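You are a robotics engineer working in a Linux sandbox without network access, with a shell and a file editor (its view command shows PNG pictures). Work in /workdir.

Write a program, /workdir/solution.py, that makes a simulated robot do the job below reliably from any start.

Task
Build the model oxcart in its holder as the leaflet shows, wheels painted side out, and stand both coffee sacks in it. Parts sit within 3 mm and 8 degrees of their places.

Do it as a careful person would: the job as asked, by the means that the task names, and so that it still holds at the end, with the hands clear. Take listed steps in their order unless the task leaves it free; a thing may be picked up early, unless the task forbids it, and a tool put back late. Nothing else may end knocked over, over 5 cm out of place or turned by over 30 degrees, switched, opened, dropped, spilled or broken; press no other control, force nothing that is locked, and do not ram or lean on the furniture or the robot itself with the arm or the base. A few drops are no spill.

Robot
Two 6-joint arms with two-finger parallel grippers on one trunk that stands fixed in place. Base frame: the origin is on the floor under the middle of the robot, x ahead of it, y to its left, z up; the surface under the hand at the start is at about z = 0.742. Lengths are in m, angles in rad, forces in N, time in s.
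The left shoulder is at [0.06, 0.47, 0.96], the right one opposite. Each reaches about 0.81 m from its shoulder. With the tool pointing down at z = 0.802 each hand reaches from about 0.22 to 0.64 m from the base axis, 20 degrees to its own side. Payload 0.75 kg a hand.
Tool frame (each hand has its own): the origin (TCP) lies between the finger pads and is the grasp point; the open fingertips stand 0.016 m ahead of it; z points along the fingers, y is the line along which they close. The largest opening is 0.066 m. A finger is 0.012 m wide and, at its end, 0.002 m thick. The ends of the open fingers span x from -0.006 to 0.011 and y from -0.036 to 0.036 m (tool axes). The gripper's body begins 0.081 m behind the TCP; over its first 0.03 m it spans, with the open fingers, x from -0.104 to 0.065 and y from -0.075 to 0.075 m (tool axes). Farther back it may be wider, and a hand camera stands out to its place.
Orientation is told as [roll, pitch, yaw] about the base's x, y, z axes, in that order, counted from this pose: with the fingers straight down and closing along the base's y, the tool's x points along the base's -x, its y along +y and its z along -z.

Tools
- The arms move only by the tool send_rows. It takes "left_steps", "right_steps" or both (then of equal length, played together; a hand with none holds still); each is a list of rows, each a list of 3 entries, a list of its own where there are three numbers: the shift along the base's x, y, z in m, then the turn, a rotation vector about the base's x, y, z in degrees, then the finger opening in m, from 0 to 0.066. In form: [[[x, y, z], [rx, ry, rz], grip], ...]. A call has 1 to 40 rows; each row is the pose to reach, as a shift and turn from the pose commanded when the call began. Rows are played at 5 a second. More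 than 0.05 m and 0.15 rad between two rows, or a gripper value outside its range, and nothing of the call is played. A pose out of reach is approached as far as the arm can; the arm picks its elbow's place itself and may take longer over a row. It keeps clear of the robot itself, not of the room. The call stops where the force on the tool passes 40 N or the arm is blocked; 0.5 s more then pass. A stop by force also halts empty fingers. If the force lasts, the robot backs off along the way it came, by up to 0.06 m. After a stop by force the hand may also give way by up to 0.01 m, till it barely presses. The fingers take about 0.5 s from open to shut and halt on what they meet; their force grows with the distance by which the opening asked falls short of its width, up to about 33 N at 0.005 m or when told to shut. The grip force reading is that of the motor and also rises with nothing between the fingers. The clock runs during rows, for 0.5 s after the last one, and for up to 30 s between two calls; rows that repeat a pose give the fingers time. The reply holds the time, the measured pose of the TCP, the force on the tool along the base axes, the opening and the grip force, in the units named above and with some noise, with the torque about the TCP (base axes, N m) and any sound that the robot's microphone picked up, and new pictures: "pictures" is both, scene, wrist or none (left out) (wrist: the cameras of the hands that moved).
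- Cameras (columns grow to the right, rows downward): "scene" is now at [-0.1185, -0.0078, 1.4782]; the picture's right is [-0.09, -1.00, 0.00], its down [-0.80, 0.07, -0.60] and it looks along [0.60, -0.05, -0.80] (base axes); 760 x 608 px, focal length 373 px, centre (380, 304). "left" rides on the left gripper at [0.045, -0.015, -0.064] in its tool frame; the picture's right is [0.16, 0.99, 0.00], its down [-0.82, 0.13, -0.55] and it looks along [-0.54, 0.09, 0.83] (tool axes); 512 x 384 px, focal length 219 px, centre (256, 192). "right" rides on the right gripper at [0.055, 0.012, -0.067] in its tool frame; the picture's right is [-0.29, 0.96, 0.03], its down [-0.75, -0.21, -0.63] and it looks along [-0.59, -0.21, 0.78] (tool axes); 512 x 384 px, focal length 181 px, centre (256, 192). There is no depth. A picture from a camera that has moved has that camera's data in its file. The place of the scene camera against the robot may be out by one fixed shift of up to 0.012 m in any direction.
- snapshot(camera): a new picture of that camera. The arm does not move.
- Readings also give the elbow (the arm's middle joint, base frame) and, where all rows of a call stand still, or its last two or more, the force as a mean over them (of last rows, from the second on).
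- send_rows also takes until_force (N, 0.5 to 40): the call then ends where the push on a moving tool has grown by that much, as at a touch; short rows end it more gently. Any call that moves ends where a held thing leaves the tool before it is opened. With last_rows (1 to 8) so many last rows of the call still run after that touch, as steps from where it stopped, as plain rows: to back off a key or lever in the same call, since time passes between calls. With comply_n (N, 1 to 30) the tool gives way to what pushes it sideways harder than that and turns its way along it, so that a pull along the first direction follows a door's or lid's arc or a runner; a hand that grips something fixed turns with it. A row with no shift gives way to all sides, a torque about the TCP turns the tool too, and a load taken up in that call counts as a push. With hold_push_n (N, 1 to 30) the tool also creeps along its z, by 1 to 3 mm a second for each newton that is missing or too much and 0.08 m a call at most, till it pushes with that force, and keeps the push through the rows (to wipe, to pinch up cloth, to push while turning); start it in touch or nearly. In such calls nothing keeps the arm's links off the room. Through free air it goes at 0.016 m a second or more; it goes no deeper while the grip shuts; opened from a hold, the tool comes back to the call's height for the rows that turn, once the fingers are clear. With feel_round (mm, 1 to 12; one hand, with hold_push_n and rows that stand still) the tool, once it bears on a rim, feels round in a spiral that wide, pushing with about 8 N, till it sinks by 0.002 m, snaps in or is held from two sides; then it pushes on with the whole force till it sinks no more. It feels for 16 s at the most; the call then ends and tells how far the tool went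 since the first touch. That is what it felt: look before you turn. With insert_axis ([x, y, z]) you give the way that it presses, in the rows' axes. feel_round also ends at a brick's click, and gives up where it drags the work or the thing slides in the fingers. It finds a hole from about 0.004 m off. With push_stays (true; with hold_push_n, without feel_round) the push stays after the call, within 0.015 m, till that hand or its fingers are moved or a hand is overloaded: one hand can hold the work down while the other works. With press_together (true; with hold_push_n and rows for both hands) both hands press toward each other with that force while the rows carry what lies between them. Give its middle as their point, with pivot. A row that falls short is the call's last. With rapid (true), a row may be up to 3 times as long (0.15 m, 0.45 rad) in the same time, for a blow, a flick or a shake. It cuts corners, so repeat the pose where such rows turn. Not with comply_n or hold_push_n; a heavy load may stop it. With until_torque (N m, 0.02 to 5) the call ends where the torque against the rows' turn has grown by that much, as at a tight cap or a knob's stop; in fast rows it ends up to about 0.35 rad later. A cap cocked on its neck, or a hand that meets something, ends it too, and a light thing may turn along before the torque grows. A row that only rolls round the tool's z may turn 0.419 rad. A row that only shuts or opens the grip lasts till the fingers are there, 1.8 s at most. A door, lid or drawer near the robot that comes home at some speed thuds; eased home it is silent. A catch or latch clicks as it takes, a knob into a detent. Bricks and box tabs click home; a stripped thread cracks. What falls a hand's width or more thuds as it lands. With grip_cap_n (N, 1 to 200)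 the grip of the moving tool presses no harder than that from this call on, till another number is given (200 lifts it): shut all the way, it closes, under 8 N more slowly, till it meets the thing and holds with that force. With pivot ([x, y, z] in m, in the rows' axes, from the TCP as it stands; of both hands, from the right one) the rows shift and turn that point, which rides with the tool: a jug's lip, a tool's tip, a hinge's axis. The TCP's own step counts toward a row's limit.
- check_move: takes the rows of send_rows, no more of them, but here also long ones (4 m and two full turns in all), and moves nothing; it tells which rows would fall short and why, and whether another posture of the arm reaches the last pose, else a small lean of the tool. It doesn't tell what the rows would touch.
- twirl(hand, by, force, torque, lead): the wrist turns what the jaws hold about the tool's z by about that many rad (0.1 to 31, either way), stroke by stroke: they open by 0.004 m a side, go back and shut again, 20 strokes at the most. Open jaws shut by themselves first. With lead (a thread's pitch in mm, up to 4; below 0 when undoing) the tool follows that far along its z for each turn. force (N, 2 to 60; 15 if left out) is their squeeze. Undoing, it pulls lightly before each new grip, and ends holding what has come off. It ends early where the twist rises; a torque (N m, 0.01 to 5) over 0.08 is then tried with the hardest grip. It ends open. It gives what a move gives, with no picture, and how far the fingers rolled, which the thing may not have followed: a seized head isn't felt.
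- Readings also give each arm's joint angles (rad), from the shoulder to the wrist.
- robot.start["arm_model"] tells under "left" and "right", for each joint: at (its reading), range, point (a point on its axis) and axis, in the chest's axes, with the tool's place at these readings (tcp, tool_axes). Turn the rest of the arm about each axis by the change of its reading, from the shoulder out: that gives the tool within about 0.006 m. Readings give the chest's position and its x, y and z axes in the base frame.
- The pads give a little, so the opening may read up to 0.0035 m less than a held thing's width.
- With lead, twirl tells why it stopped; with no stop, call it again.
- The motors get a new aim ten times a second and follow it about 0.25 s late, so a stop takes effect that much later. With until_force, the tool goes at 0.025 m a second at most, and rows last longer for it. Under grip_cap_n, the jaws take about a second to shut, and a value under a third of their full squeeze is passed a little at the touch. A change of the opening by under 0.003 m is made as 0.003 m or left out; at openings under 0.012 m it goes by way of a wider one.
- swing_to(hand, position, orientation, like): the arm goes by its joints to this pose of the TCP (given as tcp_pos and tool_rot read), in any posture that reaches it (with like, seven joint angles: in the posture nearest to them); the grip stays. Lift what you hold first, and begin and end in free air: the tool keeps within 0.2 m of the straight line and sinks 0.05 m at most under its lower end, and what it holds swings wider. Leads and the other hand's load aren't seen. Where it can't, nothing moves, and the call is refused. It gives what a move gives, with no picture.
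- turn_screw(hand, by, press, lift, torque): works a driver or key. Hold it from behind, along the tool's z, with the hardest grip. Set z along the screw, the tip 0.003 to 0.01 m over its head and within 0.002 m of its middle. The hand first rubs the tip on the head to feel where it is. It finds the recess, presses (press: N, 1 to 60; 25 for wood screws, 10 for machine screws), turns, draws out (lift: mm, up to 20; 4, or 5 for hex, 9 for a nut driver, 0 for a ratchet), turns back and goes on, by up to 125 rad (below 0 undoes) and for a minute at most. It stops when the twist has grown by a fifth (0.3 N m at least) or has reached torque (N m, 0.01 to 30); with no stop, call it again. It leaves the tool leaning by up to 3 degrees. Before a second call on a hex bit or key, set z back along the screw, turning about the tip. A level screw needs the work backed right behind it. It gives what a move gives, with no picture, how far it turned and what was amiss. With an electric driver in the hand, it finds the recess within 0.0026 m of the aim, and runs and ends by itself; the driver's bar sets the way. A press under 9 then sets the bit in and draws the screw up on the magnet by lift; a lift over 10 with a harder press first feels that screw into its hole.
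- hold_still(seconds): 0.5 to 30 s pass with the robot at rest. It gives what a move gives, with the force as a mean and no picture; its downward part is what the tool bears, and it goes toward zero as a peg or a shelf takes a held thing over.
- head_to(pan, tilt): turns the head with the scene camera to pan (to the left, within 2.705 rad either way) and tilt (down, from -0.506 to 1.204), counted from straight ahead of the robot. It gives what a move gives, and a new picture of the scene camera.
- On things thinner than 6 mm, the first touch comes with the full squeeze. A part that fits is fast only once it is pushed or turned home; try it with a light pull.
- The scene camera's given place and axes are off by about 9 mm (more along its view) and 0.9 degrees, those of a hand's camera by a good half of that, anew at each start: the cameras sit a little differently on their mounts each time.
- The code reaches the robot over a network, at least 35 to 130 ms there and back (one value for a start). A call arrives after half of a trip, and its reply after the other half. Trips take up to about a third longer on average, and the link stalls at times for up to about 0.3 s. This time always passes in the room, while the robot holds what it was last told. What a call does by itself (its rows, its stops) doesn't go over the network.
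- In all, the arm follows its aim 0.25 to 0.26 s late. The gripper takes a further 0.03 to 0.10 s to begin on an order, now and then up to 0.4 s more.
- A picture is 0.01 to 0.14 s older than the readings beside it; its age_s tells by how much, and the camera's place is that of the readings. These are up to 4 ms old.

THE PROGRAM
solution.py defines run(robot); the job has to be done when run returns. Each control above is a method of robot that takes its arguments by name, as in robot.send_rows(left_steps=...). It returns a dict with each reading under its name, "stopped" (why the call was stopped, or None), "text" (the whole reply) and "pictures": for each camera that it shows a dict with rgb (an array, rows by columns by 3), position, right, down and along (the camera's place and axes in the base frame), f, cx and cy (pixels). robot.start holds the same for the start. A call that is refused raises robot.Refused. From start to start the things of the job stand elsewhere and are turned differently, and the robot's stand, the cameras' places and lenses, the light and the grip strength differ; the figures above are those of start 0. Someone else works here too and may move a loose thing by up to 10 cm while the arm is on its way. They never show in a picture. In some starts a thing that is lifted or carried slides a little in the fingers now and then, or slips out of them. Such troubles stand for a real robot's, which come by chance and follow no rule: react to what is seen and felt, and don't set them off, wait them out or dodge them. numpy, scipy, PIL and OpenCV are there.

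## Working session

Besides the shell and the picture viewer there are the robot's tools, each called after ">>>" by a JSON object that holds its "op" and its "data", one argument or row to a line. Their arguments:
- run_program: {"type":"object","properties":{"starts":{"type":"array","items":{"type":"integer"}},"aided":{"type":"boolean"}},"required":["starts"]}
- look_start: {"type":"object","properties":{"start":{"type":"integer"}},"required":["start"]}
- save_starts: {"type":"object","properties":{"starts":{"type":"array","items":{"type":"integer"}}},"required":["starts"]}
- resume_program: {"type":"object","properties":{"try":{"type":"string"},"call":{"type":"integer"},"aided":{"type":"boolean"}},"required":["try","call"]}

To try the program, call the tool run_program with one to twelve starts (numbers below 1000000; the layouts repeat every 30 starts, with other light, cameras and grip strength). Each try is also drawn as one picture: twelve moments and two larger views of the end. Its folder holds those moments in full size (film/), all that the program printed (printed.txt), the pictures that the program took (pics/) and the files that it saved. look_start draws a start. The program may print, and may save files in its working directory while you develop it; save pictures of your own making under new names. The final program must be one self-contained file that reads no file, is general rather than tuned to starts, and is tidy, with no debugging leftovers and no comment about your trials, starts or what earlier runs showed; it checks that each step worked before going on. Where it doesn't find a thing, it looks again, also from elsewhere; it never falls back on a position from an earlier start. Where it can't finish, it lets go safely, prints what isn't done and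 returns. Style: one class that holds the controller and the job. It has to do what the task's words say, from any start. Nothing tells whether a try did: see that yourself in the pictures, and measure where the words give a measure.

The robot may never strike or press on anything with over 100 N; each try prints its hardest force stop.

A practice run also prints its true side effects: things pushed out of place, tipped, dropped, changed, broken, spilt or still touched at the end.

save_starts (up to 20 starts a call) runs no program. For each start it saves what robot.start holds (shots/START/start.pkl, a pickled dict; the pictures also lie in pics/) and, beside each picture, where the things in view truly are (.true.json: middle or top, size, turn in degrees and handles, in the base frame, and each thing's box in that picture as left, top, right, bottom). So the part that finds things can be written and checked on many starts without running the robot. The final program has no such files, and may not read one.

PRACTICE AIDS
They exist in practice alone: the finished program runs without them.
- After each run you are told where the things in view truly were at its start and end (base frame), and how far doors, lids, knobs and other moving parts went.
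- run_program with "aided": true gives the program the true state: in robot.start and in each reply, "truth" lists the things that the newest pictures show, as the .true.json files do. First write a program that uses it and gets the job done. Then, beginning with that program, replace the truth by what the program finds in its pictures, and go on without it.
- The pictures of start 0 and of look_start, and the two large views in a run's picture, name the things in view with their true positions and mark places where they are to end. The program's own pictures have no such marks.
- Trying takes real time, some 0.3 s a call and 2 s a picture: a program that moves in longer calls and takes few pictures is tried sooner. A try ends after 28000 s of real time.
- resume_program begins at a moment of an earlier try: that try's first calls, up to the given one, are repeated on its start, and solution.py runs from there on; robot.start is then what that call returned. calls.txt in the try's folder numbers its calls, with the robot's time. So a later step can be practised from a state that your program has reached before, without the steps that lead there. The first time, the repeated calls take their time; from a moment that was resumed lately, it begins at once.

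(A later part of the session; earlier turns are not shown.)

```bash
cd /workdir; cat src/75_act.py src/80_work.py src/90_run.py dev/t_job.py dev/debug.py dev/mk.sh dev/ed.py
```

```text
    # ------------------------------------------------------------ handling parts

    @staticmethod
    def matched(kind, frame, reference):
        """The pose that looks like frame and is turned most like the reference."""
        between = frame[:3, :3].T @ reference[:3, :3]
        angle = np.arctan2(between[1, 0] - between[0, 1], between[0, 0] + between[1, 1])
        return frame @ pose(rz(angle if SYMMETRY[kind] > 4 else angle - wrap(angle, 2 * np.pi / SYMMETRY[kind])))

    def offset(self, body, target):
        """How far in mm the body's leading end is before its place and beside its way, and its turn in degrees."""
        frame = self.where(body)
        wanted = self.matched(body.kind, self.goal_frame(target), frame)
        miss = (apply(frame, target.tip * self.mm) - apply(wanted, target.tip * self.mm)) @ self.cart.pose[:3, :3] / self.mm
        return miss @ target.way, norm(np.cross(miss, target.way)), norm(twist_between(wanted, frame)[3:]) / DEG

    def has_grip(self, arm):
        return max(arm.width - 0.007, 0.0006) < arm.gap < arm.width + 0.004

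    def detach(self, arm):
        body = arm.held
        body.pose, body.holder, arm.held = self.where(body), None, None

    def withdraw(self, arm, shifts):
        tool = self.tool(arm)
        self.glide(arm, *(shift(way) @ tool for way in shifts), pace=0.008, free=False)

    def pick(self, body, step):
        """Takes the body from where it lies or from the other hand, looking at it on the way in."""
        arm, giver, views = step.arm, body.holder, []
        grip = inverse(step.frame) @ step.tool

        def wanted(share):
            return shift(share * step.empty[0]) @ self.matched(body.kind, self.where(body), step.frame) @ grip

        if not giver:
            self.make_way(arm)
        self.set_grip(arm, step.opening)
        self.travel(arm, joints_for(arm.side, shift(step.empty[0]) @ step.tool))
        for share in (0.45, 0, 0):
            views += [self.snap(side) for side in (SIDES if giver else [arm.side])]
            if not self.look(body, views, HELD if giver else LYING):
                body.known = bool(giver)
                raise Trouble(f"the {body.kind} isn't where it was")
            if norm((self.tool(arm) - wanted(share)) @ [*FINGER_TIPS, 1]) > 1.3 * MM:
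                self.reach(arm, wanted(share), 1.2 + 4 * share)
        arm.width = step.width
        self.set_grip(arm, 0)
        if not self.has_grip(arm):
            self.set_grip(arm, step.opening)
            self.withdraw(arm, step.empty)
            raise Trouble(f"the fingers missed the {body.kind}")
        planned = inverse(wanted(0)) @ self.where(body)
        slip = twist_between(planned, inverse(self.tool(arm)) @ self.where(body)) * [1, 0, 1, 0, 1, 0]
        body.pose, body.holder, body.stocked, arm.held = nudged(planned, slip), arm, None, body
        if giver:
            giver.held = None
            self.set_grip(giver, giver.width + 0.01)
            self.withdraw(giver, [-0.04 * self.tool(giver)[:3, 2]])
        else:
            self.withdraw(arm, step.loaded)
            body.entered = None
        self.find_in_hand(body, [self.snap(side) for side in (SIDES if giver else [arm.side])])

    def find_in_hand(self, body, views):
        """Finds how the body sits in the fingers, which may have squared it up or let it pivot."""
        first, results = body.pose, []
        swings = [np.zeros(3)] + [share * np.arccos(abs(axis[1])) * unit(np.cross(axis * axis[1], Y))
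                                  for axis in first[:3, :3].T if 0.4 < abs(axis[1]) < 0.99 for share in (0.5, 1)]
        for pivots in ((0,), (-15, 15, -30, 30, -50, 50, -70, 70)):
            for pivot, swing in itertools.product(pivots, swings):
                body.pose = pose(ry(pivot * DEG) @ turn(swing), FINGER_TIPS) @ shift(-FINGER_TIPS) @ first
                results.append(self.fit(views, [(body, JUST_TAKEN)]))
            best = max(results, key=lambda result: result.backing - 1.5 / np.sqrt(result.count + 1))
            if best.score > 0.8:
                break
        body.pose = best.frames[0] if best.score > 0.5 else first
        self.look(body, views, HELD)

    def drag(self, body, step):
        """Draws a body over the table with the shut fingertips."""
        arm, views = step.arm, []
        self.make_way(arm)
        self.set_grip(arm, WIDE)
        for turned in (-30, 30):
            core = apply(self.solid(body)[1], body.shape.core)
            self.travel(arm, self.viewpoint(arm, core, bearing(step.tool[:, 2]) + turned * DEG, 35 * DEG, 0.18, subject=body))
            views.append(self.snap(arm.side))
        if not self.look(body, views, LYING):
            body.known = False
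            raise Trouble(f"the {body.kind} isn't where it was")
        arm.width = 0.0
        self.set_grip(arm, 0)
        self.travel(arm, joints_for(arm.side, shift(step.empty[-1]) @ step.tool))
        self.look(body, views + [self.snap(arm.side)], LYING)
        tool = shift((body.pose - step.frame)[:3, 3]) @ step.tool
        self.reach(arm, shift(step.empty[0]) @ tool)
        self.glide(arm, tool, shift(step.stroke) @ tool, pace=0.003, free=False)
        for other in self.bodies:
            if other is body or other.stocked is body:
                other.pose = shift(step.stroke) @ other.pose
        self.withdraw(arm, step.empty)

    def hand_over(self, body, step):
        giver = body.holder
        self.make_way(giver)
        self.travel(giver, joints_for(giver.side, step.frame @ inverse(body.pose)))
        self.pick(body, step)

    def let_go(self, step):
        self.detach(step.arm)
        self.set_grip(step.arm, step.opening)
        self.withdraw(step.arm, step.empty)

    def lay_down(self, body, step):
        arm = step.arm
        self.make_way(arm)
        self.travel(arm, joints_for(arm.side, shift(step.loaded[-1]) @ step.tool))
        self.look(body, [self.snap(arm.side)], HELD)
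        tool = self.matched(body.kind, step.frame, self.where(body)) @ inverse(body.pose)
        self.glide(arm, *(shift(way) @ tool for way in [*step.loaded[-2::-1], 0.007 * UP]))
        self.glide(arm, shift(-0.003 * UP) @ tool, pace=0.003, free=False)
        self.let_go(step)

    def watch(self, arm, point, avoid, turned):
        """Brings the other hand's camera to look at a point, across the view of the arm's own."""
        watcher = self.arms[OTHER[arm.side]]
        heading = bearing(point - SHOULDERS[watcher.side]) + turned * np.sign(SHOULDERS[watcher.side][1]) * DEG
        self.travel(watcher, self.viewpoint(watcher, point, heading, 55 * DEG, 0.14, avoid=avoid, margin=15))

    def guided(self, target, guides):
        """The shift and turn of the way into a place that follow from how its guides stand."""
        mouth = self.goal_frame(target, target.depth)
        nominal, actual = [mouth[:3, 3]], [mouth[:3, 3]]
        if guides:
            frames = [self.matched(guide.kind, self.goal_frame(guide.home), guide.pose) for guide in guides]
            tops = [guide.shape.solids[0][0][:, 2].max() * self.mm * Z for guide in guides]
            nominal = [apply(frame, top) for frame, top in zip(frames, tops)]
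            actual = [apply(guide.pose, top) for guide, top in zip(guides, tops)]
        return np.r_[np.mean(actual, axis=0) - np.mean(nominal, axis=0),
                     0, 0, wrap(bearing(actual[-1] - actual[0]) - bearing(nominal[-1] - nominal[0]))]

    def fit_in(self, body, step):
        """Puts the held body into its place while the other hand's camera watches."""
        arm, target, watcher = step.arm, step.target, OTHER[step.arm.side]
        guides = [self.part_at(LEAFLET[number]) for number in target.guides]

        def wanted(height):
            frame = self.matched(body.kind, self.goal_frame(target, height), step.tool @ body.pose)
            return nudged(frame, self.guided(target, guides) * np.clip(height / target.depth, 0, 1)) @ inverse(body.pose)

        self.make_way(arm)
        self.travel(arm, joints_for(arm.side, shift(step.loaded[-1]) @ step.tool))
        mouth = apply(self.goal_frame(target, target.depth + 1), target.tip * self.mm)
        avoid = [solid for way in (0, step.loaded[-1], step.empty[-1])
                 for solid in arm_solids(arm.side, joints_for(arm.side, shift(way) @ step.tool), step.opening)]
        avoid.append(self.solid(body))
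        views = []
        for attempt in range(12):
            if attempt % 4 == 0:
                for turned in (-20, 45):
                    self.watch(arm, mouth, avoid, turned + self.rng.uniform(-5, 5) * attempt)
                    views.append(self.snap(watcher))
                views.append(self.snap(arm.side))
                self.look(body, views, JUST_TAKEN, guides)
                self.glide(arm, wanted(target.depth + 6))
            views += [self.snap(side) for side in SIDES]
            if not self.look(body, views, HELD, guides) or not self.has_grip(arm):
                raise Trouble(f"the {body.kind} doesn't show in the hand")
            views = []
            self.glide(arm, wanted(target.depth + 3), wanted(target.depth - 6), pace=0.003, free=False)
            if self.offset(body, target)[0] < target.depth - 2.5:
                self.look(body, [self.snap(side) for side in SIDES], HELD, guides)
                before, beside, _ = self.offset(body, target)
                if before < target.depth - 2.5 and beside < 2.5:
                    break
            self.glide(arm, wanted(target.depth + 6), free=False)
        else:
            raise Trouble(f"the {body.kind} doesn't go in")
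        for push in (0,) if step.drop else (2, 5, 9):
            self.glide(arm, wanted(step.drop - push), pace=0.004, free=False)
            if self.offset(body, target)[0] < 0.8:
                break
        body.entered = target
        self.let_go(step)
        if step.drop:
            body.pose = self.matched(body.kind, self.goal_frame(target), body.pose)
        self.inspect(body, target, [self.snap(side) for side in SIDES])

    def inspect(self, body, target, views):
        """Checks that the body sits in its place."""
        body.known = self.look(body, views, LET_GO)
        before, beside, turned = self.offset(body, target)
        if not body.known or np.hypot(before, beside) > 2.2 or turned > 6.5:
            raise Trouble(f"the {body.kind} isn't in its place")
        body.home = target

    # ------------------------------------------------------------ the job

    def recover(self, trouble):
        """Takes note of what a hand has lost."""
        for arm in self.arms.values():
            if arm.held:
                self.set_grip(arm, 0)
                if not self.has_grip(arm):
                    arm.held.known = False
                    self.detach(arm)

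    def next_step(self, body, target, aside):
        try:
            return self.plan(body, target, aside)[0]
        except Trouble:
            if body.holder or body.entered or body.stocked:
                raise
            return self.plan_drag(body, self.strokes_into_the_open(body))

    def bring(self, body, target, aside=False):
        """Takes the body to its place, or only aside, one checked step at a time."""
        for _ in range(14):
            try:
                if not body.known:
                    self.seek(body)
                step = self.next_step(body, target, aside)
                step.action(body, step)
                body.known = step.action != self.drag
                if body.home or aside and step.action == self.lay_down:
                    return True
            except Trouble as trouble:
                self.recover(trouble)
        return False

    def seek(self, body):
        """Looks for a body that isn't where it was."""
        centre, views = np.r_[body.pose[:2, 3], self.table], []
        for arm in self.arms.values():
            self.make_way(arm)
        views.append(self.snap("scene"))
        for arm in self.arms.values():
            for turned, lean in ((0, 15), (50, 40), (-50, 40)):
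                if norm(centre - SHOULDERS[arm.side]) < 0.85:
                    self.travel(arm, self.viewpoint(arm, centre, bearing(centre - SHOULDERS[arm.side]) + turned * DEG,
                                                    lean * DEG, 0.24, margin=40))
                    views.append(self.snap(arm.side))
            self.park(arm)
        self.locate([body], self.chart(views, centre, 0.16), views, LIES[body.kind])
        if not body.known:
            raise Trouble(f"the {body.kind} is lost")
        body.entered = None

    def prepare(self):
        for arm in self.arms.values():
            self.park(arm)
            self.reset_aim(arm)
        self.take_stock(self.calibrate())

    def build(self):
        for body in self.bodies:
            if body.kind in ("pin", "collar", "yoke", "sack") and body.known and not body.home and self.will_be_shut_in(body):
                self.bring(body, next(target for target in LEAFLET if target.kind == body.kind), aside=True)
        for target in LEAFLET:
            if not self.part_at(target) and not self.bring(self.choose_part(target), target):
                break

    def work(self):
        self.prepare()
        self.build()
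        for arm in self.arms.values():
            self.make_way(arm)

def run(robot):
    OxcartBuilder(robot).work()
def test(b):
    global LIMIT,UNTIL
    LIMIT,UNTIL=5,900
    b.work()


# ======================= development harness
import pickle, time, os, sys, traceback
cv2.setNumThreads(1)
try:
    import ctypes, glob as _g
    for _f in _g.glob(os.path.dirname(np.__file__)+'/../*.libs/*openblas*'):
        _l=ctypes.CDLL(_f)
        for _n in ('scipy_openblas_set_num_threads64_','scipy_openblas_set_num_threads','openblas_set_num_threads64_','openblas_set_num_threads'):
            if hasattr(_l,_n): getattr(_l,_n)(1)
except Exception: pass
np.set_printoptions(precision=2, suppress=True, linewidth=220, legacy='1.25')
class Counted:
    def __init__(s, robot): s.r=robot; s.start=robot.start; s.Refused=robot.Refused; s.n=0; s.clock=0; s.wait=0; s.truth={}
    def __getattr__(s, k):
        def f(**a):
            t=time.time(); s.n+=1; r=getattr(s.r,k)(**a); s.wait+=time.time()-t; s.clock=r.get('clock',s.clock); s.last=r
            if r.get('truth'): s.truth=r['truth']
            if r.get('stopped') or 'heard' in r.get('text',''): LOG('!!',k,r.get('stopped'),[l for l in r['text'].split('\n') if 'heard' in l or 'stopped' in l])
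            return r
        return f
def LOG(*a):
    with open('log.txt','a') as f: print(f'[{ROBOT.n} {ROBOT.clock:.0f}s]',*[round(float(x),2) if isinstance(x,(float,np.floating)) else x for x in a],file=f)
def strip(v): return Record(**{**{k:x for k,x in vars(v).items() if k not in('clear','robot')},'cache':{}})
class Pk(pickle.Pickler):
    def persistent_id(s,o):
        if isinstance(o,Record):
            for k,v in SHAPES.items():
                if v is o: return k
class Un(pickle.Unpickler):
    def persistent_load(s,k): return SHAPES[k]
def state(s): return {k:v for k,v in vars(s).items() if k not in('robot','seen','tried','rated')}
def thin(v): return Record(**{k:x for k,x in vars(v).items() if k not in('rgb','robot','cache')})
def show(c): return '>'.join(f"{s.action.__name__[0]}{s.arm.side[0].upper()}{np.arccos(-s.tool[2,2])/DEG*np.sign(s.tool[2,0]+1e-3):.0f}"+(f"d{s.drop}" if getattr(s,'drop',0) else '')+(f"!{x:.0f}" if (x:=s.cost+strain(joints_for(s.arm.side,s.tool)))>2.5 else '') for s in c)
def r1(x): return np.round(x,1).tolist()
class Dev(OxcartBuilder):
    def learn_from(s, view, doubt):
        d=super().learn_from(view,doubt)
        return d
    def follow(s, arm, path, *a, **k):
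        q0=s.joints(arm);super().follow(arm,path,*a,**k);T=links(arm.side,path[-1])[2]
        with open('moves.txt','a') as f: print(ROBOT.n,arm.side[0],arm.held.kind[:3] if arm.held else '-',*a,'go',r1((T-links(arm.side,q0)[2])[:3,3]*1e3),'err',r1((s.tool(arm)-T)[:3,3]*1e3),'q',r1((s.joints(arm)-path[-1])*1e3),'lag',r1((arm.aim-arm.read)*1e3),''.join(map(str,arm.way*1)), file=f)
    def snap(s, camera):
        v=super().snap(camera); v.truth=ROBOT.last.get('truth'); v.call=ROBOT.n; os.makedirs('v',exist_ok=True); cv2.imwrite('v/%d.png'%v.call,v.rgb); return v
    def look(s, body, views, doubt, guides=()):
        with open('looks.pkl','ab') as f: Pk(f).dump((ROBOT.n,state(s),body,[thin(v) for v in views],doubt,guides))
        p=body.pose; w=s.where(body)
        try: return super().look(body,views,doubt,guides)
        finally:
            r=s.seen;k=[1e3]*3+[1/DEG]*3
            LOG('  look',body.kind[:4],'%.2f/%.2f'%(r.score,r.backing),' '.join('%s%s%d:%.1f'%(x.view.camera[0],x.body.kind[0].upper(),x.count,x.score) for x in r.sights[-6:]),'d',r1(twist_between(p,body.pose)*k),'w',r1((s.where(body)-w)[:3,3]*1e3))
    def offset(s, body, target):
        o=super().offset(body,target);LOG('  offset',r1(o));return o
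    def set_grip(s, arm, opening, **k):
        super().set_grip(arm,opening,**k)
        if opening==0: LOG('  gap',arm.gap*1e3,'of',getattr(arm,'width',0)*1e3)
    def plan(s, body, target, aside=False):
        with open('ckpt.pkl','ab') as f: Pk(f).dump((ROBOT.n,state(s)))
        c=super().plan(body,target,aside);LOG('PLAN',[i for i,g in enumerate(LEAFLET) if g is target][0],body.kind,'aside'*aside,show(c),r1(s.where(body)[:3,3]*1e3));return c
    def plan_drag(s, body, strokes):
        c=super().plan_drag(body,strokes);LOG('DRAG',body.kind,show([c]),r1(body.pose[:3,3]*1e3),r1(c.stroke*1e3));print('(drag)',end='');return c
    def seek(s, body):
        try: return super().seek(body)
        finally: LOG('SEEK',body.kind,body.known,r1(body.pose[:3,3]*1e3),'z',r1(body.pose[:3,2]),[(round(float(r.score),2),r.count) for r in getattr(s,'tried',[])])
    def recover(s, t):
        LOG('TROUBLE',t); s.troubles=getattr(s,'troubles',0)+1
        if s.troubles>LIMIT: raise SystemError('too many troubles')
        return super().recover(t)
    def bring(s, body, target, aside=False):
        t=getattr(s,'troubles',0);ok=super().bring(body,target,aside);t=getattr(s,'troubles',0)-t
        LOG('DONE' if ok else 'FAILED',body.kind);print(body.kind[:2]+'~'*aside+'*'*t+('' if ok else ' FAILED'),end=' ')
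        if ROBOT.clock>UNTIL: raise SystemError('time')
        return ok
    def take_stock(s, views):
        super().take_stock(views);LOG('stock',r1(s.tuning*1e3),[x.kind for x in s.bodies if not x.known])
        with open('stock.pkl','wb') as f: Pk(f).dump((state(s),[thin(v) for v in views]))
LIMIT,UNTIL=12,1e9
def resume(b,run,call):
    with open(f'/workdir/runs/{run}/ckpt.pkl','rb') as f:
        while True:
            n,st=Un(f).load()
            if n==call: break
    vars(b).update(st);b.troubles=0;ROBOT.n=call;b.note(ROBOT.start)
    for x in b.bodies:
        for k in ('home','entered'):
            g=getattr(x,k)
            if g: setattr(x,k,[t for t in LEAFLET if t.kind==g.kind and np.allclose(t.place,g.place,atol=3)][0])
def run(robot):
    global ROBOT
    ROBOT=Counted(robot); t=time.time(); b=Dev(ROBOT) if robot.start.get('clock',0)<1 else object.__new__(Dev); b.robot=ROBOT
    try: test(b)
    except Exception: LOG(traceback.format_exc()); print(traceback.format_exc()[-300:] if not isinstance(sys.exc_info()[1],SystemError) else sys.exc_info()[1])
    print(f'calls {ROBOT.n} clock {ROBOT.clock:.0f} real {time.time()-t:.0f} wait {ROBOT.wait:.0f} cpu {time.process_time():.0f}')
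#!/bin/sh
cd /workdir
if [ -z "$1" ]; then cat src/*.py > solution.py; else cat src/*.py dev/debug.py dev/t_$1.py > solution.py; fi
python -c "import ast;ast.parse(open('solution.py').read())"
def sub(f,*pairs):
    import glob
    f=glob.glob('/workdir/src/%s_*.py'%f)[0] if isinstance(f,int) else f
    s=open(f).read()
    for a,b in zip(pairs[::2],pairs[1::2]):
        if isinstance(a,tuple):
            i=s.index(a[0]);j=s.index(a[1],i+1) if a[1] else len(s);s=s[:i]+b+s[j:]
        else:
            assert a in s,(f,a)
            s=s.replace(a,b)
    open(f,'w').write(s)
```

```bash
cd /workdir; cat src/60_see.py src/65_find.py
```

```text
    # ------------------------------------------------------------ seeing

    @staticmethod
    def stated_eye(picture):
        left, _, right = np.linalg.svd(np.array([picture["right"], picture["down"], picture["along"]]).T)
        return pose(left @ right, picture["position"])

    def eye(self, view, tuning, stray):
        """The camera's pose when it took the view."""
        if view.camera == "scene":
            return view.stated @ nudged(np.eye(4), tuning[MOUNT["scene"]] + stray)
        tool = links(view.camera, view.read[view.camera] + tuning[OFFSETS[view.camera]] + stray)[2]
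        return tool @ self.arms[view.camera].mount @ nudged(np.eye(4), tuning[MOUNT[view.camera]])

    def snap(self, camera):
        picture = self.note(self.robot.snapshot(camera=camera))["pictures"][camera]
        view = Record(camera=camera, rgb=np.ascontiguousarray(picture["rgb"], np.uint8), f=float(picture["f"]),
                      centre=np.array([picture["cx"], picture["cy"]], np.float32) - 0.5, stated=self.stated_eye(picture),
                      cache={}, stray={"scene": np.zeros(6), **{side: arm.stray for side, arm in self.arms.items()}},
                      read={side: arm.read for side, arm in self.arms.items()},
                      gap={side: arm.gap for side, arm in self.arms.items()})
        self.register(view)
        return view

    def register(self, view):
        """Notes in the view where its camera and the robot's parts were."""
        view.eye, view.robot = self.eye(view, self.tuning, view.stray[view.camera]), []
        for side in SIDES:
            solids = arm_solids(side, view.read[side] + self.tuning[OFFSETS[side]] + view.stray[side], view.gap[side])
            view.robot += solids[:2] if side == view.camera else solids

    def sight(self, view, body, margin=0.3):
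        """A body in a view, with what may stand in front of it."""
        others = [(*self.solid(other), 0 if other.kind in ROUGH else margin)
                  for other in self.bodies if other.known and other is not body]
        others += [(*solid, 0.8) for solid in view.robot]
        solids = [self.solid(body)] + others
        rays = np.array([apply(solid[1], solid[0].middle) for solid in solids]) - view.eye[:3, 3]
        radii = np.array([1.1 * MM * solid[0].radius for solid in solids]) + 0.005
        cones = np.where(radii < norm(rays), np.arcsin(np.minimum(radii / norm(rays), 1)), np.pi)
        ahead = ((np.arccos(np.clip(unit(rays) @ unit(rays[0]), -1, 1)) < cones + cones[0])
                 & (norm(rays) - radii < norm(rays[0]) + radii[0]))
        return Record(view=view, body=body, shape=body.shape,
                      screens=[(shape, np.linalg.inv(matrix) @ view.eye, swell)
                               for shape, matrix, swell in itertools.compress(others, ahead[1:])])

    def fit(self, views, doubts, rounds=3):
        """Lays bodies on the views without changing anything yet; doubts pairs each with its spread."""
        bodies = [body for body, _ in doubts]
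        sights = [self.sight(view, body) for view in views for body in bodies]
        postures = {id(view.stray[side]): view.stray[side] for view in views
                    for side in [view.camera] + [body.holder.side for body in bodies if body.holder]}

        def unpack(values):
            twists = values.reshape(-1, 6)
            return ({key: stray + twist for (key, stray), twist in zip(postures.items(), twists)},
                    [self.displaced(body, twist) for body, twist in zip(bodies, twists[len(postures):])])

        def place_all(values):
            (strays, frames), placed = unpack(values), []
            for view in views:
                back = inverse(self.eye(view, self.tuning, strays[id(view.stray[view.camera])]))
                for body, frame in zip(bodies, frames):
                    if body.holder:
                        side = body.holder.side
                        joints = view.read[side] + self.tuning[OFFSETS[side]] + strays[id(view.stray[side])]
                        frame = links(side, joints)[2] @ frame
                    placed.append(back @ scaled(frame, self.tuning[SCALE]))
            return np.array(placed)

        spread = np.concatenate([STRAY] * len(postures) + [np.multiply(doubt, [MM] * 3 + [DEG] * 3) for _, doubt in doubts])
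        values = fit_models(sights, place_all, np.zeros(len(spread)), np.diag(spread ** 2), rounds)[0]
        strays, frames = unpack(values)
        for sight, matrix in zip(sights, place_all(values)):
            sight.placed = matrix
        own = [sight for sight in sights if sight.body is bodies[0] and sight.count >= 6]
        weights = np.array([np.sqrt(sight.count) for sight in own])
        score = weights @ [sight.score for sight in own] / (weights.sum() + 1e-6)
        backing = weights @ [sight.edges.backing.mean() for sight in own] / (weights.sum() + 1e-6)
        return Record(strays=list(zip(postures.values(), strays.values())), bodies=bodies, frames=frames, sights=sights,
                      own=own, score=score, backing=backing, count=sum(sight.count for sight in own))

    def look(self, body, views, doubt, guides=()):
        """Corrects the poses of the body, its guides and the arms from the views; tells whether it shows there."""
        landmarks = [(self.cart, FIXED)] + [(guide, SEATED) for guide in guides]
        result = self.fit(views, [(body, doubt)] + landmarks)
        if result.score < 0.8:
            wider = self.fit(views, [(body, 3 * np.array(doubt))] + landmarks, 4)
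            result = wider if wider.backing > 1.15 * result.backing else result
        self.seen = result  # DEV
        if result.score < 0.45:
            return False
        for stray, value in result.strays:
            stray[:] = value
        for other, frame in zip(result.bodies, result.frames):
            if other is not self.cart:
                other.pose = frame
        for view in views:
            self.register(view)
        if body.kind == "post" and self.turn_post(body, result):
            raise Trouble("the post's grooves lie otherwise")
        return True

    def displaced(self, body, twist):
        """The body's pose shifted, and turned about its core."""
        core = shift(body.shape.core * self.mm)
        return nudged(body.pose @ core, twist) @ inverse(core)

    def viewpoint(self, arm, target, heading, lean, distance, roll=None, avoid=(), margin=20, subject=None):
        """Joint angles from which the hand's camera sees the target about from the wished direction."""
        lens = apply(arm.mount, self.tuning[MOUNT[arm.side]][:3])
        grid = np.array(list(itertools.product(np.arange(-6, 6) * 25 * DEG, np.arange(-3, 4) * 12 * DEG)))
        gazes = np.array([aim(heading + a, np.clip(lean + b, 0, 80 * DEG)) for a, b in grid])
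        rolls = np.array([rz(k * np.pi / 6) @ ry(0.28) for k in range(12)])
        ranges = distance * np.array([1, 1.25, 1.6, 2.2])
        tools = np.zeros((len(gazes), len(rolls), len(ranges), 4, 4))
        tools[..., :3, :3] = (gazes[:, None] @ rolls)[:, :, None]
        eyes = target - gazes[:, None, None, :, 2] * ranges[:, None] + 0 * tools[..., :3, 3]
        tools[..., :3, 3] = eyes - tools[..., :3, :3] @ lens
        joints = joints_for(arm.side, tools)
        cost = (0.3 * strain(joints) + 8 * (1 - gazes[:, :, 2] @ aim(heading, lean)[:, 2])[:, None, None]
                + 3 * np.log(ranges / distance))
        cost += np.nan_to_num(0.15 * np.abs(joints - self.joints(arm)).max(axis=-1) if roll is None
                              else 0.5 * np.abs(joints[..., 5] - roll))
        obstacles = self.obstacles(arm) + list(avoid)
        screens = self.scenery(subject) + (list(avoid) or self.robot_solids(OTHER[arm.side]))
        for shape, matrix in screens:
            back = np.linalg.inv(matrix)
            if distance_to(shape, apply(back, [target]))[0] > 0:
                hidden = cast(shape, apply(back, target), apply(back, eyes[:, 0].reshape(-1, 3))) < 1
                cost += 5 * hidden.reshape(-1, 1, len(ranges))
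        for index in np.argsort(cost, axis=None)[:300]:
            choice = joints.reshape(-1, 6)[index]
            if np.isfinite(choice).all() and self.arm_room(arm, choice, obstacles, margin + 1) >= margin:
                return choice
        raise Trouble("nowhere to look from")

    # ------------------------------------------------------------ calibrating

    @staticmethod
    def cart_frame(tuning):
        return pose(rz(tuning[CART][3]), tuning[CART][:3])

    def adopt(self, tuning):
        self.tuning = tuning
        self.cart.pose = self.cart_frame(tuning)
        self.table = self.cart.pose[2, 3] - BED_HEIGHT * self.mm

    def fit_mount(self, arm):
        """Finds where the camera sits on the hand from the fingers in its pictures, and returns the doubt."""
        views = []
        for opening in (0.025, WIDE):
            self.set_grip(arm, opening)
            views.append(self.snap(arm.side))
        sights = [Record(view=view, shape=SHAPES["finger tip"], screens=(), matrix=matrix)
                  for view in views for _, matrix in fingers_at(np.eye(4), view.gap[arm.side])]

        def place_all(values):
            return np.array([inverse(arm.mount @ nudged(np.eye(4), values)) @ sight.matrix for sight in sights])

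        results = []
        for x, y, z in itertools.product((-3, 3), (-3, 3), (-20, -10, 0, 10, 20)):
            found = fit_models(sights, place_all, np.array([x, y, z, 0, 0, 0]) * MM, np.diag([3, 3, 5, 6, 6, 6]) ** 2 * 1e-6, 4)
            results.append((np.mean([sight.score for sight in sights]), found))
        self.tuning[MOUNT[arm.side]], doubt = max(results, key=lambda result: result[0])[1]
        return doubt + np.diag([0.3, 0.3, 0.3, 2, 2, 2]) ** 2 * 1e-6

    def learn_from(self, view, doubt):
        """Corrects the tuning from the cart in one view, and returns the doubt that is left."""
        self.register(view)
        sight = self.sight(view, self.cart, 4)

        def place_all(values):
            return (inverse(self.eye(view, values, values[35:])) @ scaled(self.cart_frame(values), values[SCALE]))[None]

        joint = np.diag(np.r_[np.zeros(35), STRAY ** 2])
        joint[:35, :35] = doubt
        values, joint = fit_models([sight], place_all, np.r_[self.tuning, np.zeros(6)], joint, 4)
        view.score = sight.score
        if sight.count < 60 or sight.score < 0.6:
            return doubt
        self.adopt(values[:35])
        return joint[:35, :35]

    def find_leaflet(self, view, yaws):
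        """Finds the place and size of the leaflet, which stands in the arms' way."""
        def place_all(values):
            return (inverse(view.eye) @ scaled(pose(rz(values[2]), [*values[:2], self.table]), values[3]))[None]

        self.register(view)
        leaflet, results = self.add_body("leaflet"), []
        for frame in self.search(self.chart([view]), leaflet.shape, yaws):
            leaflet.pose = frame
            sight, values = self.sight(view, leaflet), np.r_[frame[:2, 3], bearing(frame[:, 0]), 1]
            for doubt in (1, 0.4):
                values, _ = fit_models([sight], place_all, values, np.diag([0.015, 0.015, 0.04, 0.04]) ** 2 * doubt ** 2)
            results.append((sight.score * sight.count, values))
        x, y, yaw, leaflet.size = max(results, key=lambda result: result[0])[1]
        leaflet.pose, leaflet.known = pose(rz(yaw), [x, y, self.table]), True
        return leaflet

    def calibrate(self):
        """Finds the cart, and with it the model's size and the errors of the joints and cameras."""
        scene = self.snap("scene")
        chart, yaws = self.chart([scene]), [rz(angle * DEG) for angle in range(-40, 41, 4)]
        self.cart = self.add_body("cart", self.search(chart, SHAPES["cart"], yaws)[0])
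        self.tuning[CART] = np.r_[self.cart.pose[:3, 3], bearing(self.cart.pose[:, 0])]
        first = np.diag(np.r_[50, 20, 20, 8, 50, 6, 6, 12, 12, 12, 12, [0] * 12, [20, 6, 6, 40, 15, 40] * 2] * 1e-3) ** 2
        for side, arm in self.arms.items():
            first[MOUNT[side], MOUNT[side]] = self.fit_mount(arm)
        doubt, views = self.learn_from(scene, first), [scene]
        leaflet, first_eye = self.find_leaflet(scene, yaws), scene.eye
        unknown = (make_shape([(box((150, 950), 700, (0, 105)), "plain")], spacing=50), scaled(shift(self.table * UP)))
        for arm in self.arms.values():
            side = np.sign(SHOULDERS[arm.side][1])
            for x, y, turned, lean, distance, roll in SURVEY:
                target = apply(self.cart.pose, [x * MM, 0, -0.03]) if y is None else np.array([x * MM, side * y * MM, self.table])
                heading = bearing(target - SHOULDERS[arm.side]) + side * turned * DEG
                self.travel(arm, self.viewpoint(arm, target, heading, lean * DEG, distance * MM, side * roll * DEG,
                                                [unknown], 30, self.cart))
                views.append(self.snap(arm.side))
                doubt = self.learn_from(views[-1], doubt)
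            self.park(arm)
        doubt = first / 4
        for view in sorted(views, key=lambda view: -view.score):
            doubt = self.learn_from(view, doubt)
        leaflet.pose = self.eye(scene, self.tuning, 0) @ inverse(first_eye) @ leaflet.pose
        for view in views:
            self.register(view)
        return views

    # ------------------------------------------------------------ finding things

    def chart(self, views, centre=(0, 0, 0), radius=2.0, ceiling=0.03):
        """The spots below a ceiling on which things may lie, and how sharply each view shows them."""
        cells = np.array(list(itertools.product(range(48, 280), range(-215, 215))))
        cells = cells[norm(cells * 0.003 - centre[:2]) < radius]
        spots = np.c_[cells * 0.003, np.full(len(cells), self.table)]
        scenery = self.scenery()
        if scenery:
            fall = free_way(scenery, spots + ceiling * UP, spots)
            cells, spots = cells[fall > 0], (spots + np.outer(1 - fall, ceiling * UP))[fall > 0]
        sharp = np.zeros((len(views), len(spots)), np.float32)
        for view, row in zip(views, sharp):
            seen = apply(inverse(view.eye), spots + 0.007 * UP)
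            shown = np.flatnonzero((seen[:, 2] > 0.05) & in_frame(view, project(view, seen), 8))
            shown = shown[free_way(scenery + view.robot, view.eye[:3, 3], spots[shown] + 0.007 * UP) == 1]
            row[shown] = view.f * MM / norm(seen[shown])
        return Record(views=views, cells=cells, spots=spots, sharp=sharp)

    def resting(self, shape, rotation, spot):
        """The pose of a shape that lies with its core over a spot."""
        offset = -rotation @ shape.core
        offset[2] = -(shape.corners @ rotation[2]).min()
        return pose(rotation, spot + offset * self.mm)

    def is_vacant(self, shape, frame):
        inner = scaled(frame, self.tuning[SCALE]) @ shift(shape.core) * [0.7, 0.7, 0.7, 1] @ shift(-shape.core)
        return clearance([(shape, inner)], self.scenery(), 0) > -1

    def search(self, chart, shape, rotations, count=8):
        """The poses on the chart at which the shape matches the views best."""
        stride = 1 if shape.radius < 25 else 2
        keep = (chart.cells % stride == 0).all(axis=1)
        spots, weight = chart.spots[keep], np.minimum(chart.sharp[:, keep], 1)
        weight *= (-chart.sharp[:, keep]).argsort(axis=0).argsort(axis=0) < 6
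        if shape.solids[0][1] in ("red", "yellow"):
            height = apply(self.resting(shape, rotations[0], np.zeros(3)), shape.core * self.mm)
            tint = np.zeros(len(spots))
            for view, row in zip(chart.views, weight):
                pixels = (project(view, apply(inverse(view.eye), spots[row > 0] + height)) / 2).astype(int)
                paints = paint_map(view, 2, PAINTS.index(shape.solids[0][1]))
                tint[row > 0] += row[row > 0] * paints[tuple(np.clip(pixels[:, ::-1], 0, np.array(paints.shape) - 1).T)]
            weight *= tint > 0.15 * weight.sum(axis=0)
        spots, weight = spots[weight.any(axis=0)], weight[:, weight.any(axis=0)]
        ratings = np.zeros((len(rotations), len(spots)))
        tiles = spots[:, :2] // (0.1 if len(chart.views) > 1 else 0.2) @ [1, 100]
        for tile in np.unique(tiles):
            index = np.flatnonzero(tiles == tile)
            middle = spots[index].mean(axis=0)
            for rotation, rating in zip(rotations, ratings):
                matrix = scaled(self.resting(shape, rotation, middle), self.tuning[SCALE])
                sums = np.zeros((2, len(index)))
                for view, row in zip(chart.views, weight[:, index]):
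                    if row.any():
                        step = int(np.clip(round(2.2 * stride * view.f * MM / norm(view.eye[:3, 3] - middle)), 1, 5))
                        offsets = (spots[index[row > 0]] - middle) @ view.eye[:3, :3]
                        sums[:, row > 0] += row[row > 0] * slide_over(view, shape, inverse(view.eye) @ matrix, offsets, step)
                rating[index] = sums[0] / (sums[1] + 0.3)
        found = []
        while len(found) < count and ratings.size and ratings.max() > 0.03:
            which, spot = np.unravel_index(ratings.argmax(), ratings.shape)
            frame = self.resting(shape, rotations[which], spots[spot])
            vacant = self.is_vacant(shape, frame)
            if vacant:
                found.append(frame)
                self.rated = getattr(self, 'rated', []) + [ratings.max()]  # DEV
            ratings[:, norm(spots - spots[spot]) < (np.clip(0.6 * shape.radius, 12, 30) if vacant else 7) * MM] = 0
        return found

    def examine(self, body, views, doubt):
        """The best fit of a body near its pose to the views that show it best."""
        matrix = self.solid(body)[1]
        shares = [len(visible_edges(view, body.shape, inverse(view.eye) @ matrix, self.sight(view, body).screens).index)
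                  for view in views]
        views, first, results = [views[k] for k in np.argsort(shares)[-8:]], body.pose, []
        for angle in np.arange(0, 22.5, 5.6) if body.shape is SHAPES["wheel"] else [0]:
            body.pose = first @ pose(rz(angle * DEG))
            results.append(self.fit(views, [(body, doubt)]))
        body.pose = first
        return max(results, key=lambda result: result.backing)

    def turn_post(self, post, result):
        """Turns the post's pose by quarter turns till its grooves lie where all views so far show them."""
        post.signs = post.signs + sum(groove_signs(sight) for sight in result.own)
        striped = (post.signs[0] - 0.15 * post.signs[1]) / (post.signs[1] + 0.3)
        quarters = np.argmax(striped + np.roll(striped, -1))
        post.pose, post.signs = post.pose @ pose(rz(quarters * QUARTER)), np.roll(post.signs, -quarters, axis=1)
        return quarters

    def locate(self, bodies, chart, views, lies):
        """Looks for bodies of one kind on the chart."""
        body = bodies[0]
        shape = ROUGH.get(body.kind, body.shape)
        rotations = [rz(angle * DEG) @ rotation for rotation, period in lies
                     for angle in np.arange(0, period, min(22.5, 500 / shape.radius))]
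        results = []
        self.rated = []  # DEV
        for frame in self.search(chart, shape, rotations, 3 + 2 * len(bodies)):
            trial = Record(**{**vars(body), "pose": frame, "shape": body.shape if body.kind == "wheel" else shape})
            results.append(self.examine(trial, views, (3, 3, 1, 0.3, 0.3, 250 / shape.radius)))
        self.tried = results  # DEV
        for result in sorted(results, key=lambda result: 1.5 / np.sqrt(result.count + 1) - result.backing):
            missing = [body for body in bodies if not body.known]
            if missing and result.score > 0.55 + 1.5 / np.sqrt(result.count + 1) and self.is_vacant(body.shape, result.frames[0]):
                missing[0].pose, missing[0].known = result.frames[0], True

    def seat(self, stand, place, angle=0):
        return stand.pose @ pose(rz(angle * DEG), np.array(place) * self.mm)

    def take_stock(self, views):
        """Finds the stands with their parts, then the loose parts."""
        self.block, self.rack = self.add_body("block"), self.add_body("rack")
        for stand in (self.block, self.rack):
            self.locate([stand], self.chart(views[:1]), views, LIES[stand.kind])
        stock = [self.add_body("post", self.seat(self.block, place)) for place in BLOCK_SEATS]
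        stock += [self.add_body(kind, self.seat(self.rack, place))
                  for kind, place in zip(("side board", "end board") * 2, RACK_SEATS)]
        for body in stock:
            body.stocked = self.block if body.kind == "post" else self.rack
            for _ in range(2):
                result = self.examine(body, views, (1, 1, 0.5, 1, 1, 3))
                body.pose = result.frames[0]
                if body.kind != "post" or not self.turn_post(body, result):
                    break
            body.score = result.score  # DEV
        for group in ({"wheel": 2, "yoke": 1, "sack": 2}, {"collar": 2, "pin": 3}):
            chart = self.chart(views)
            for kind, count in group.items():
                self.locate([self.add_body(kind) for _ in range(count)], chart, views, LIES[kind][:1])
        self.outline_table()

    def outline_table(self):
        """Notes the part of the table that is sure to be there: that between the things on it."""
        feet = np.vstack([apply(matrix, shape.corners) for shape, matrix in self.scenery()])
        self.tabletop = ConvexHull(feet[feet[:, 2] < self.table + 0.01, :2]).equations
```

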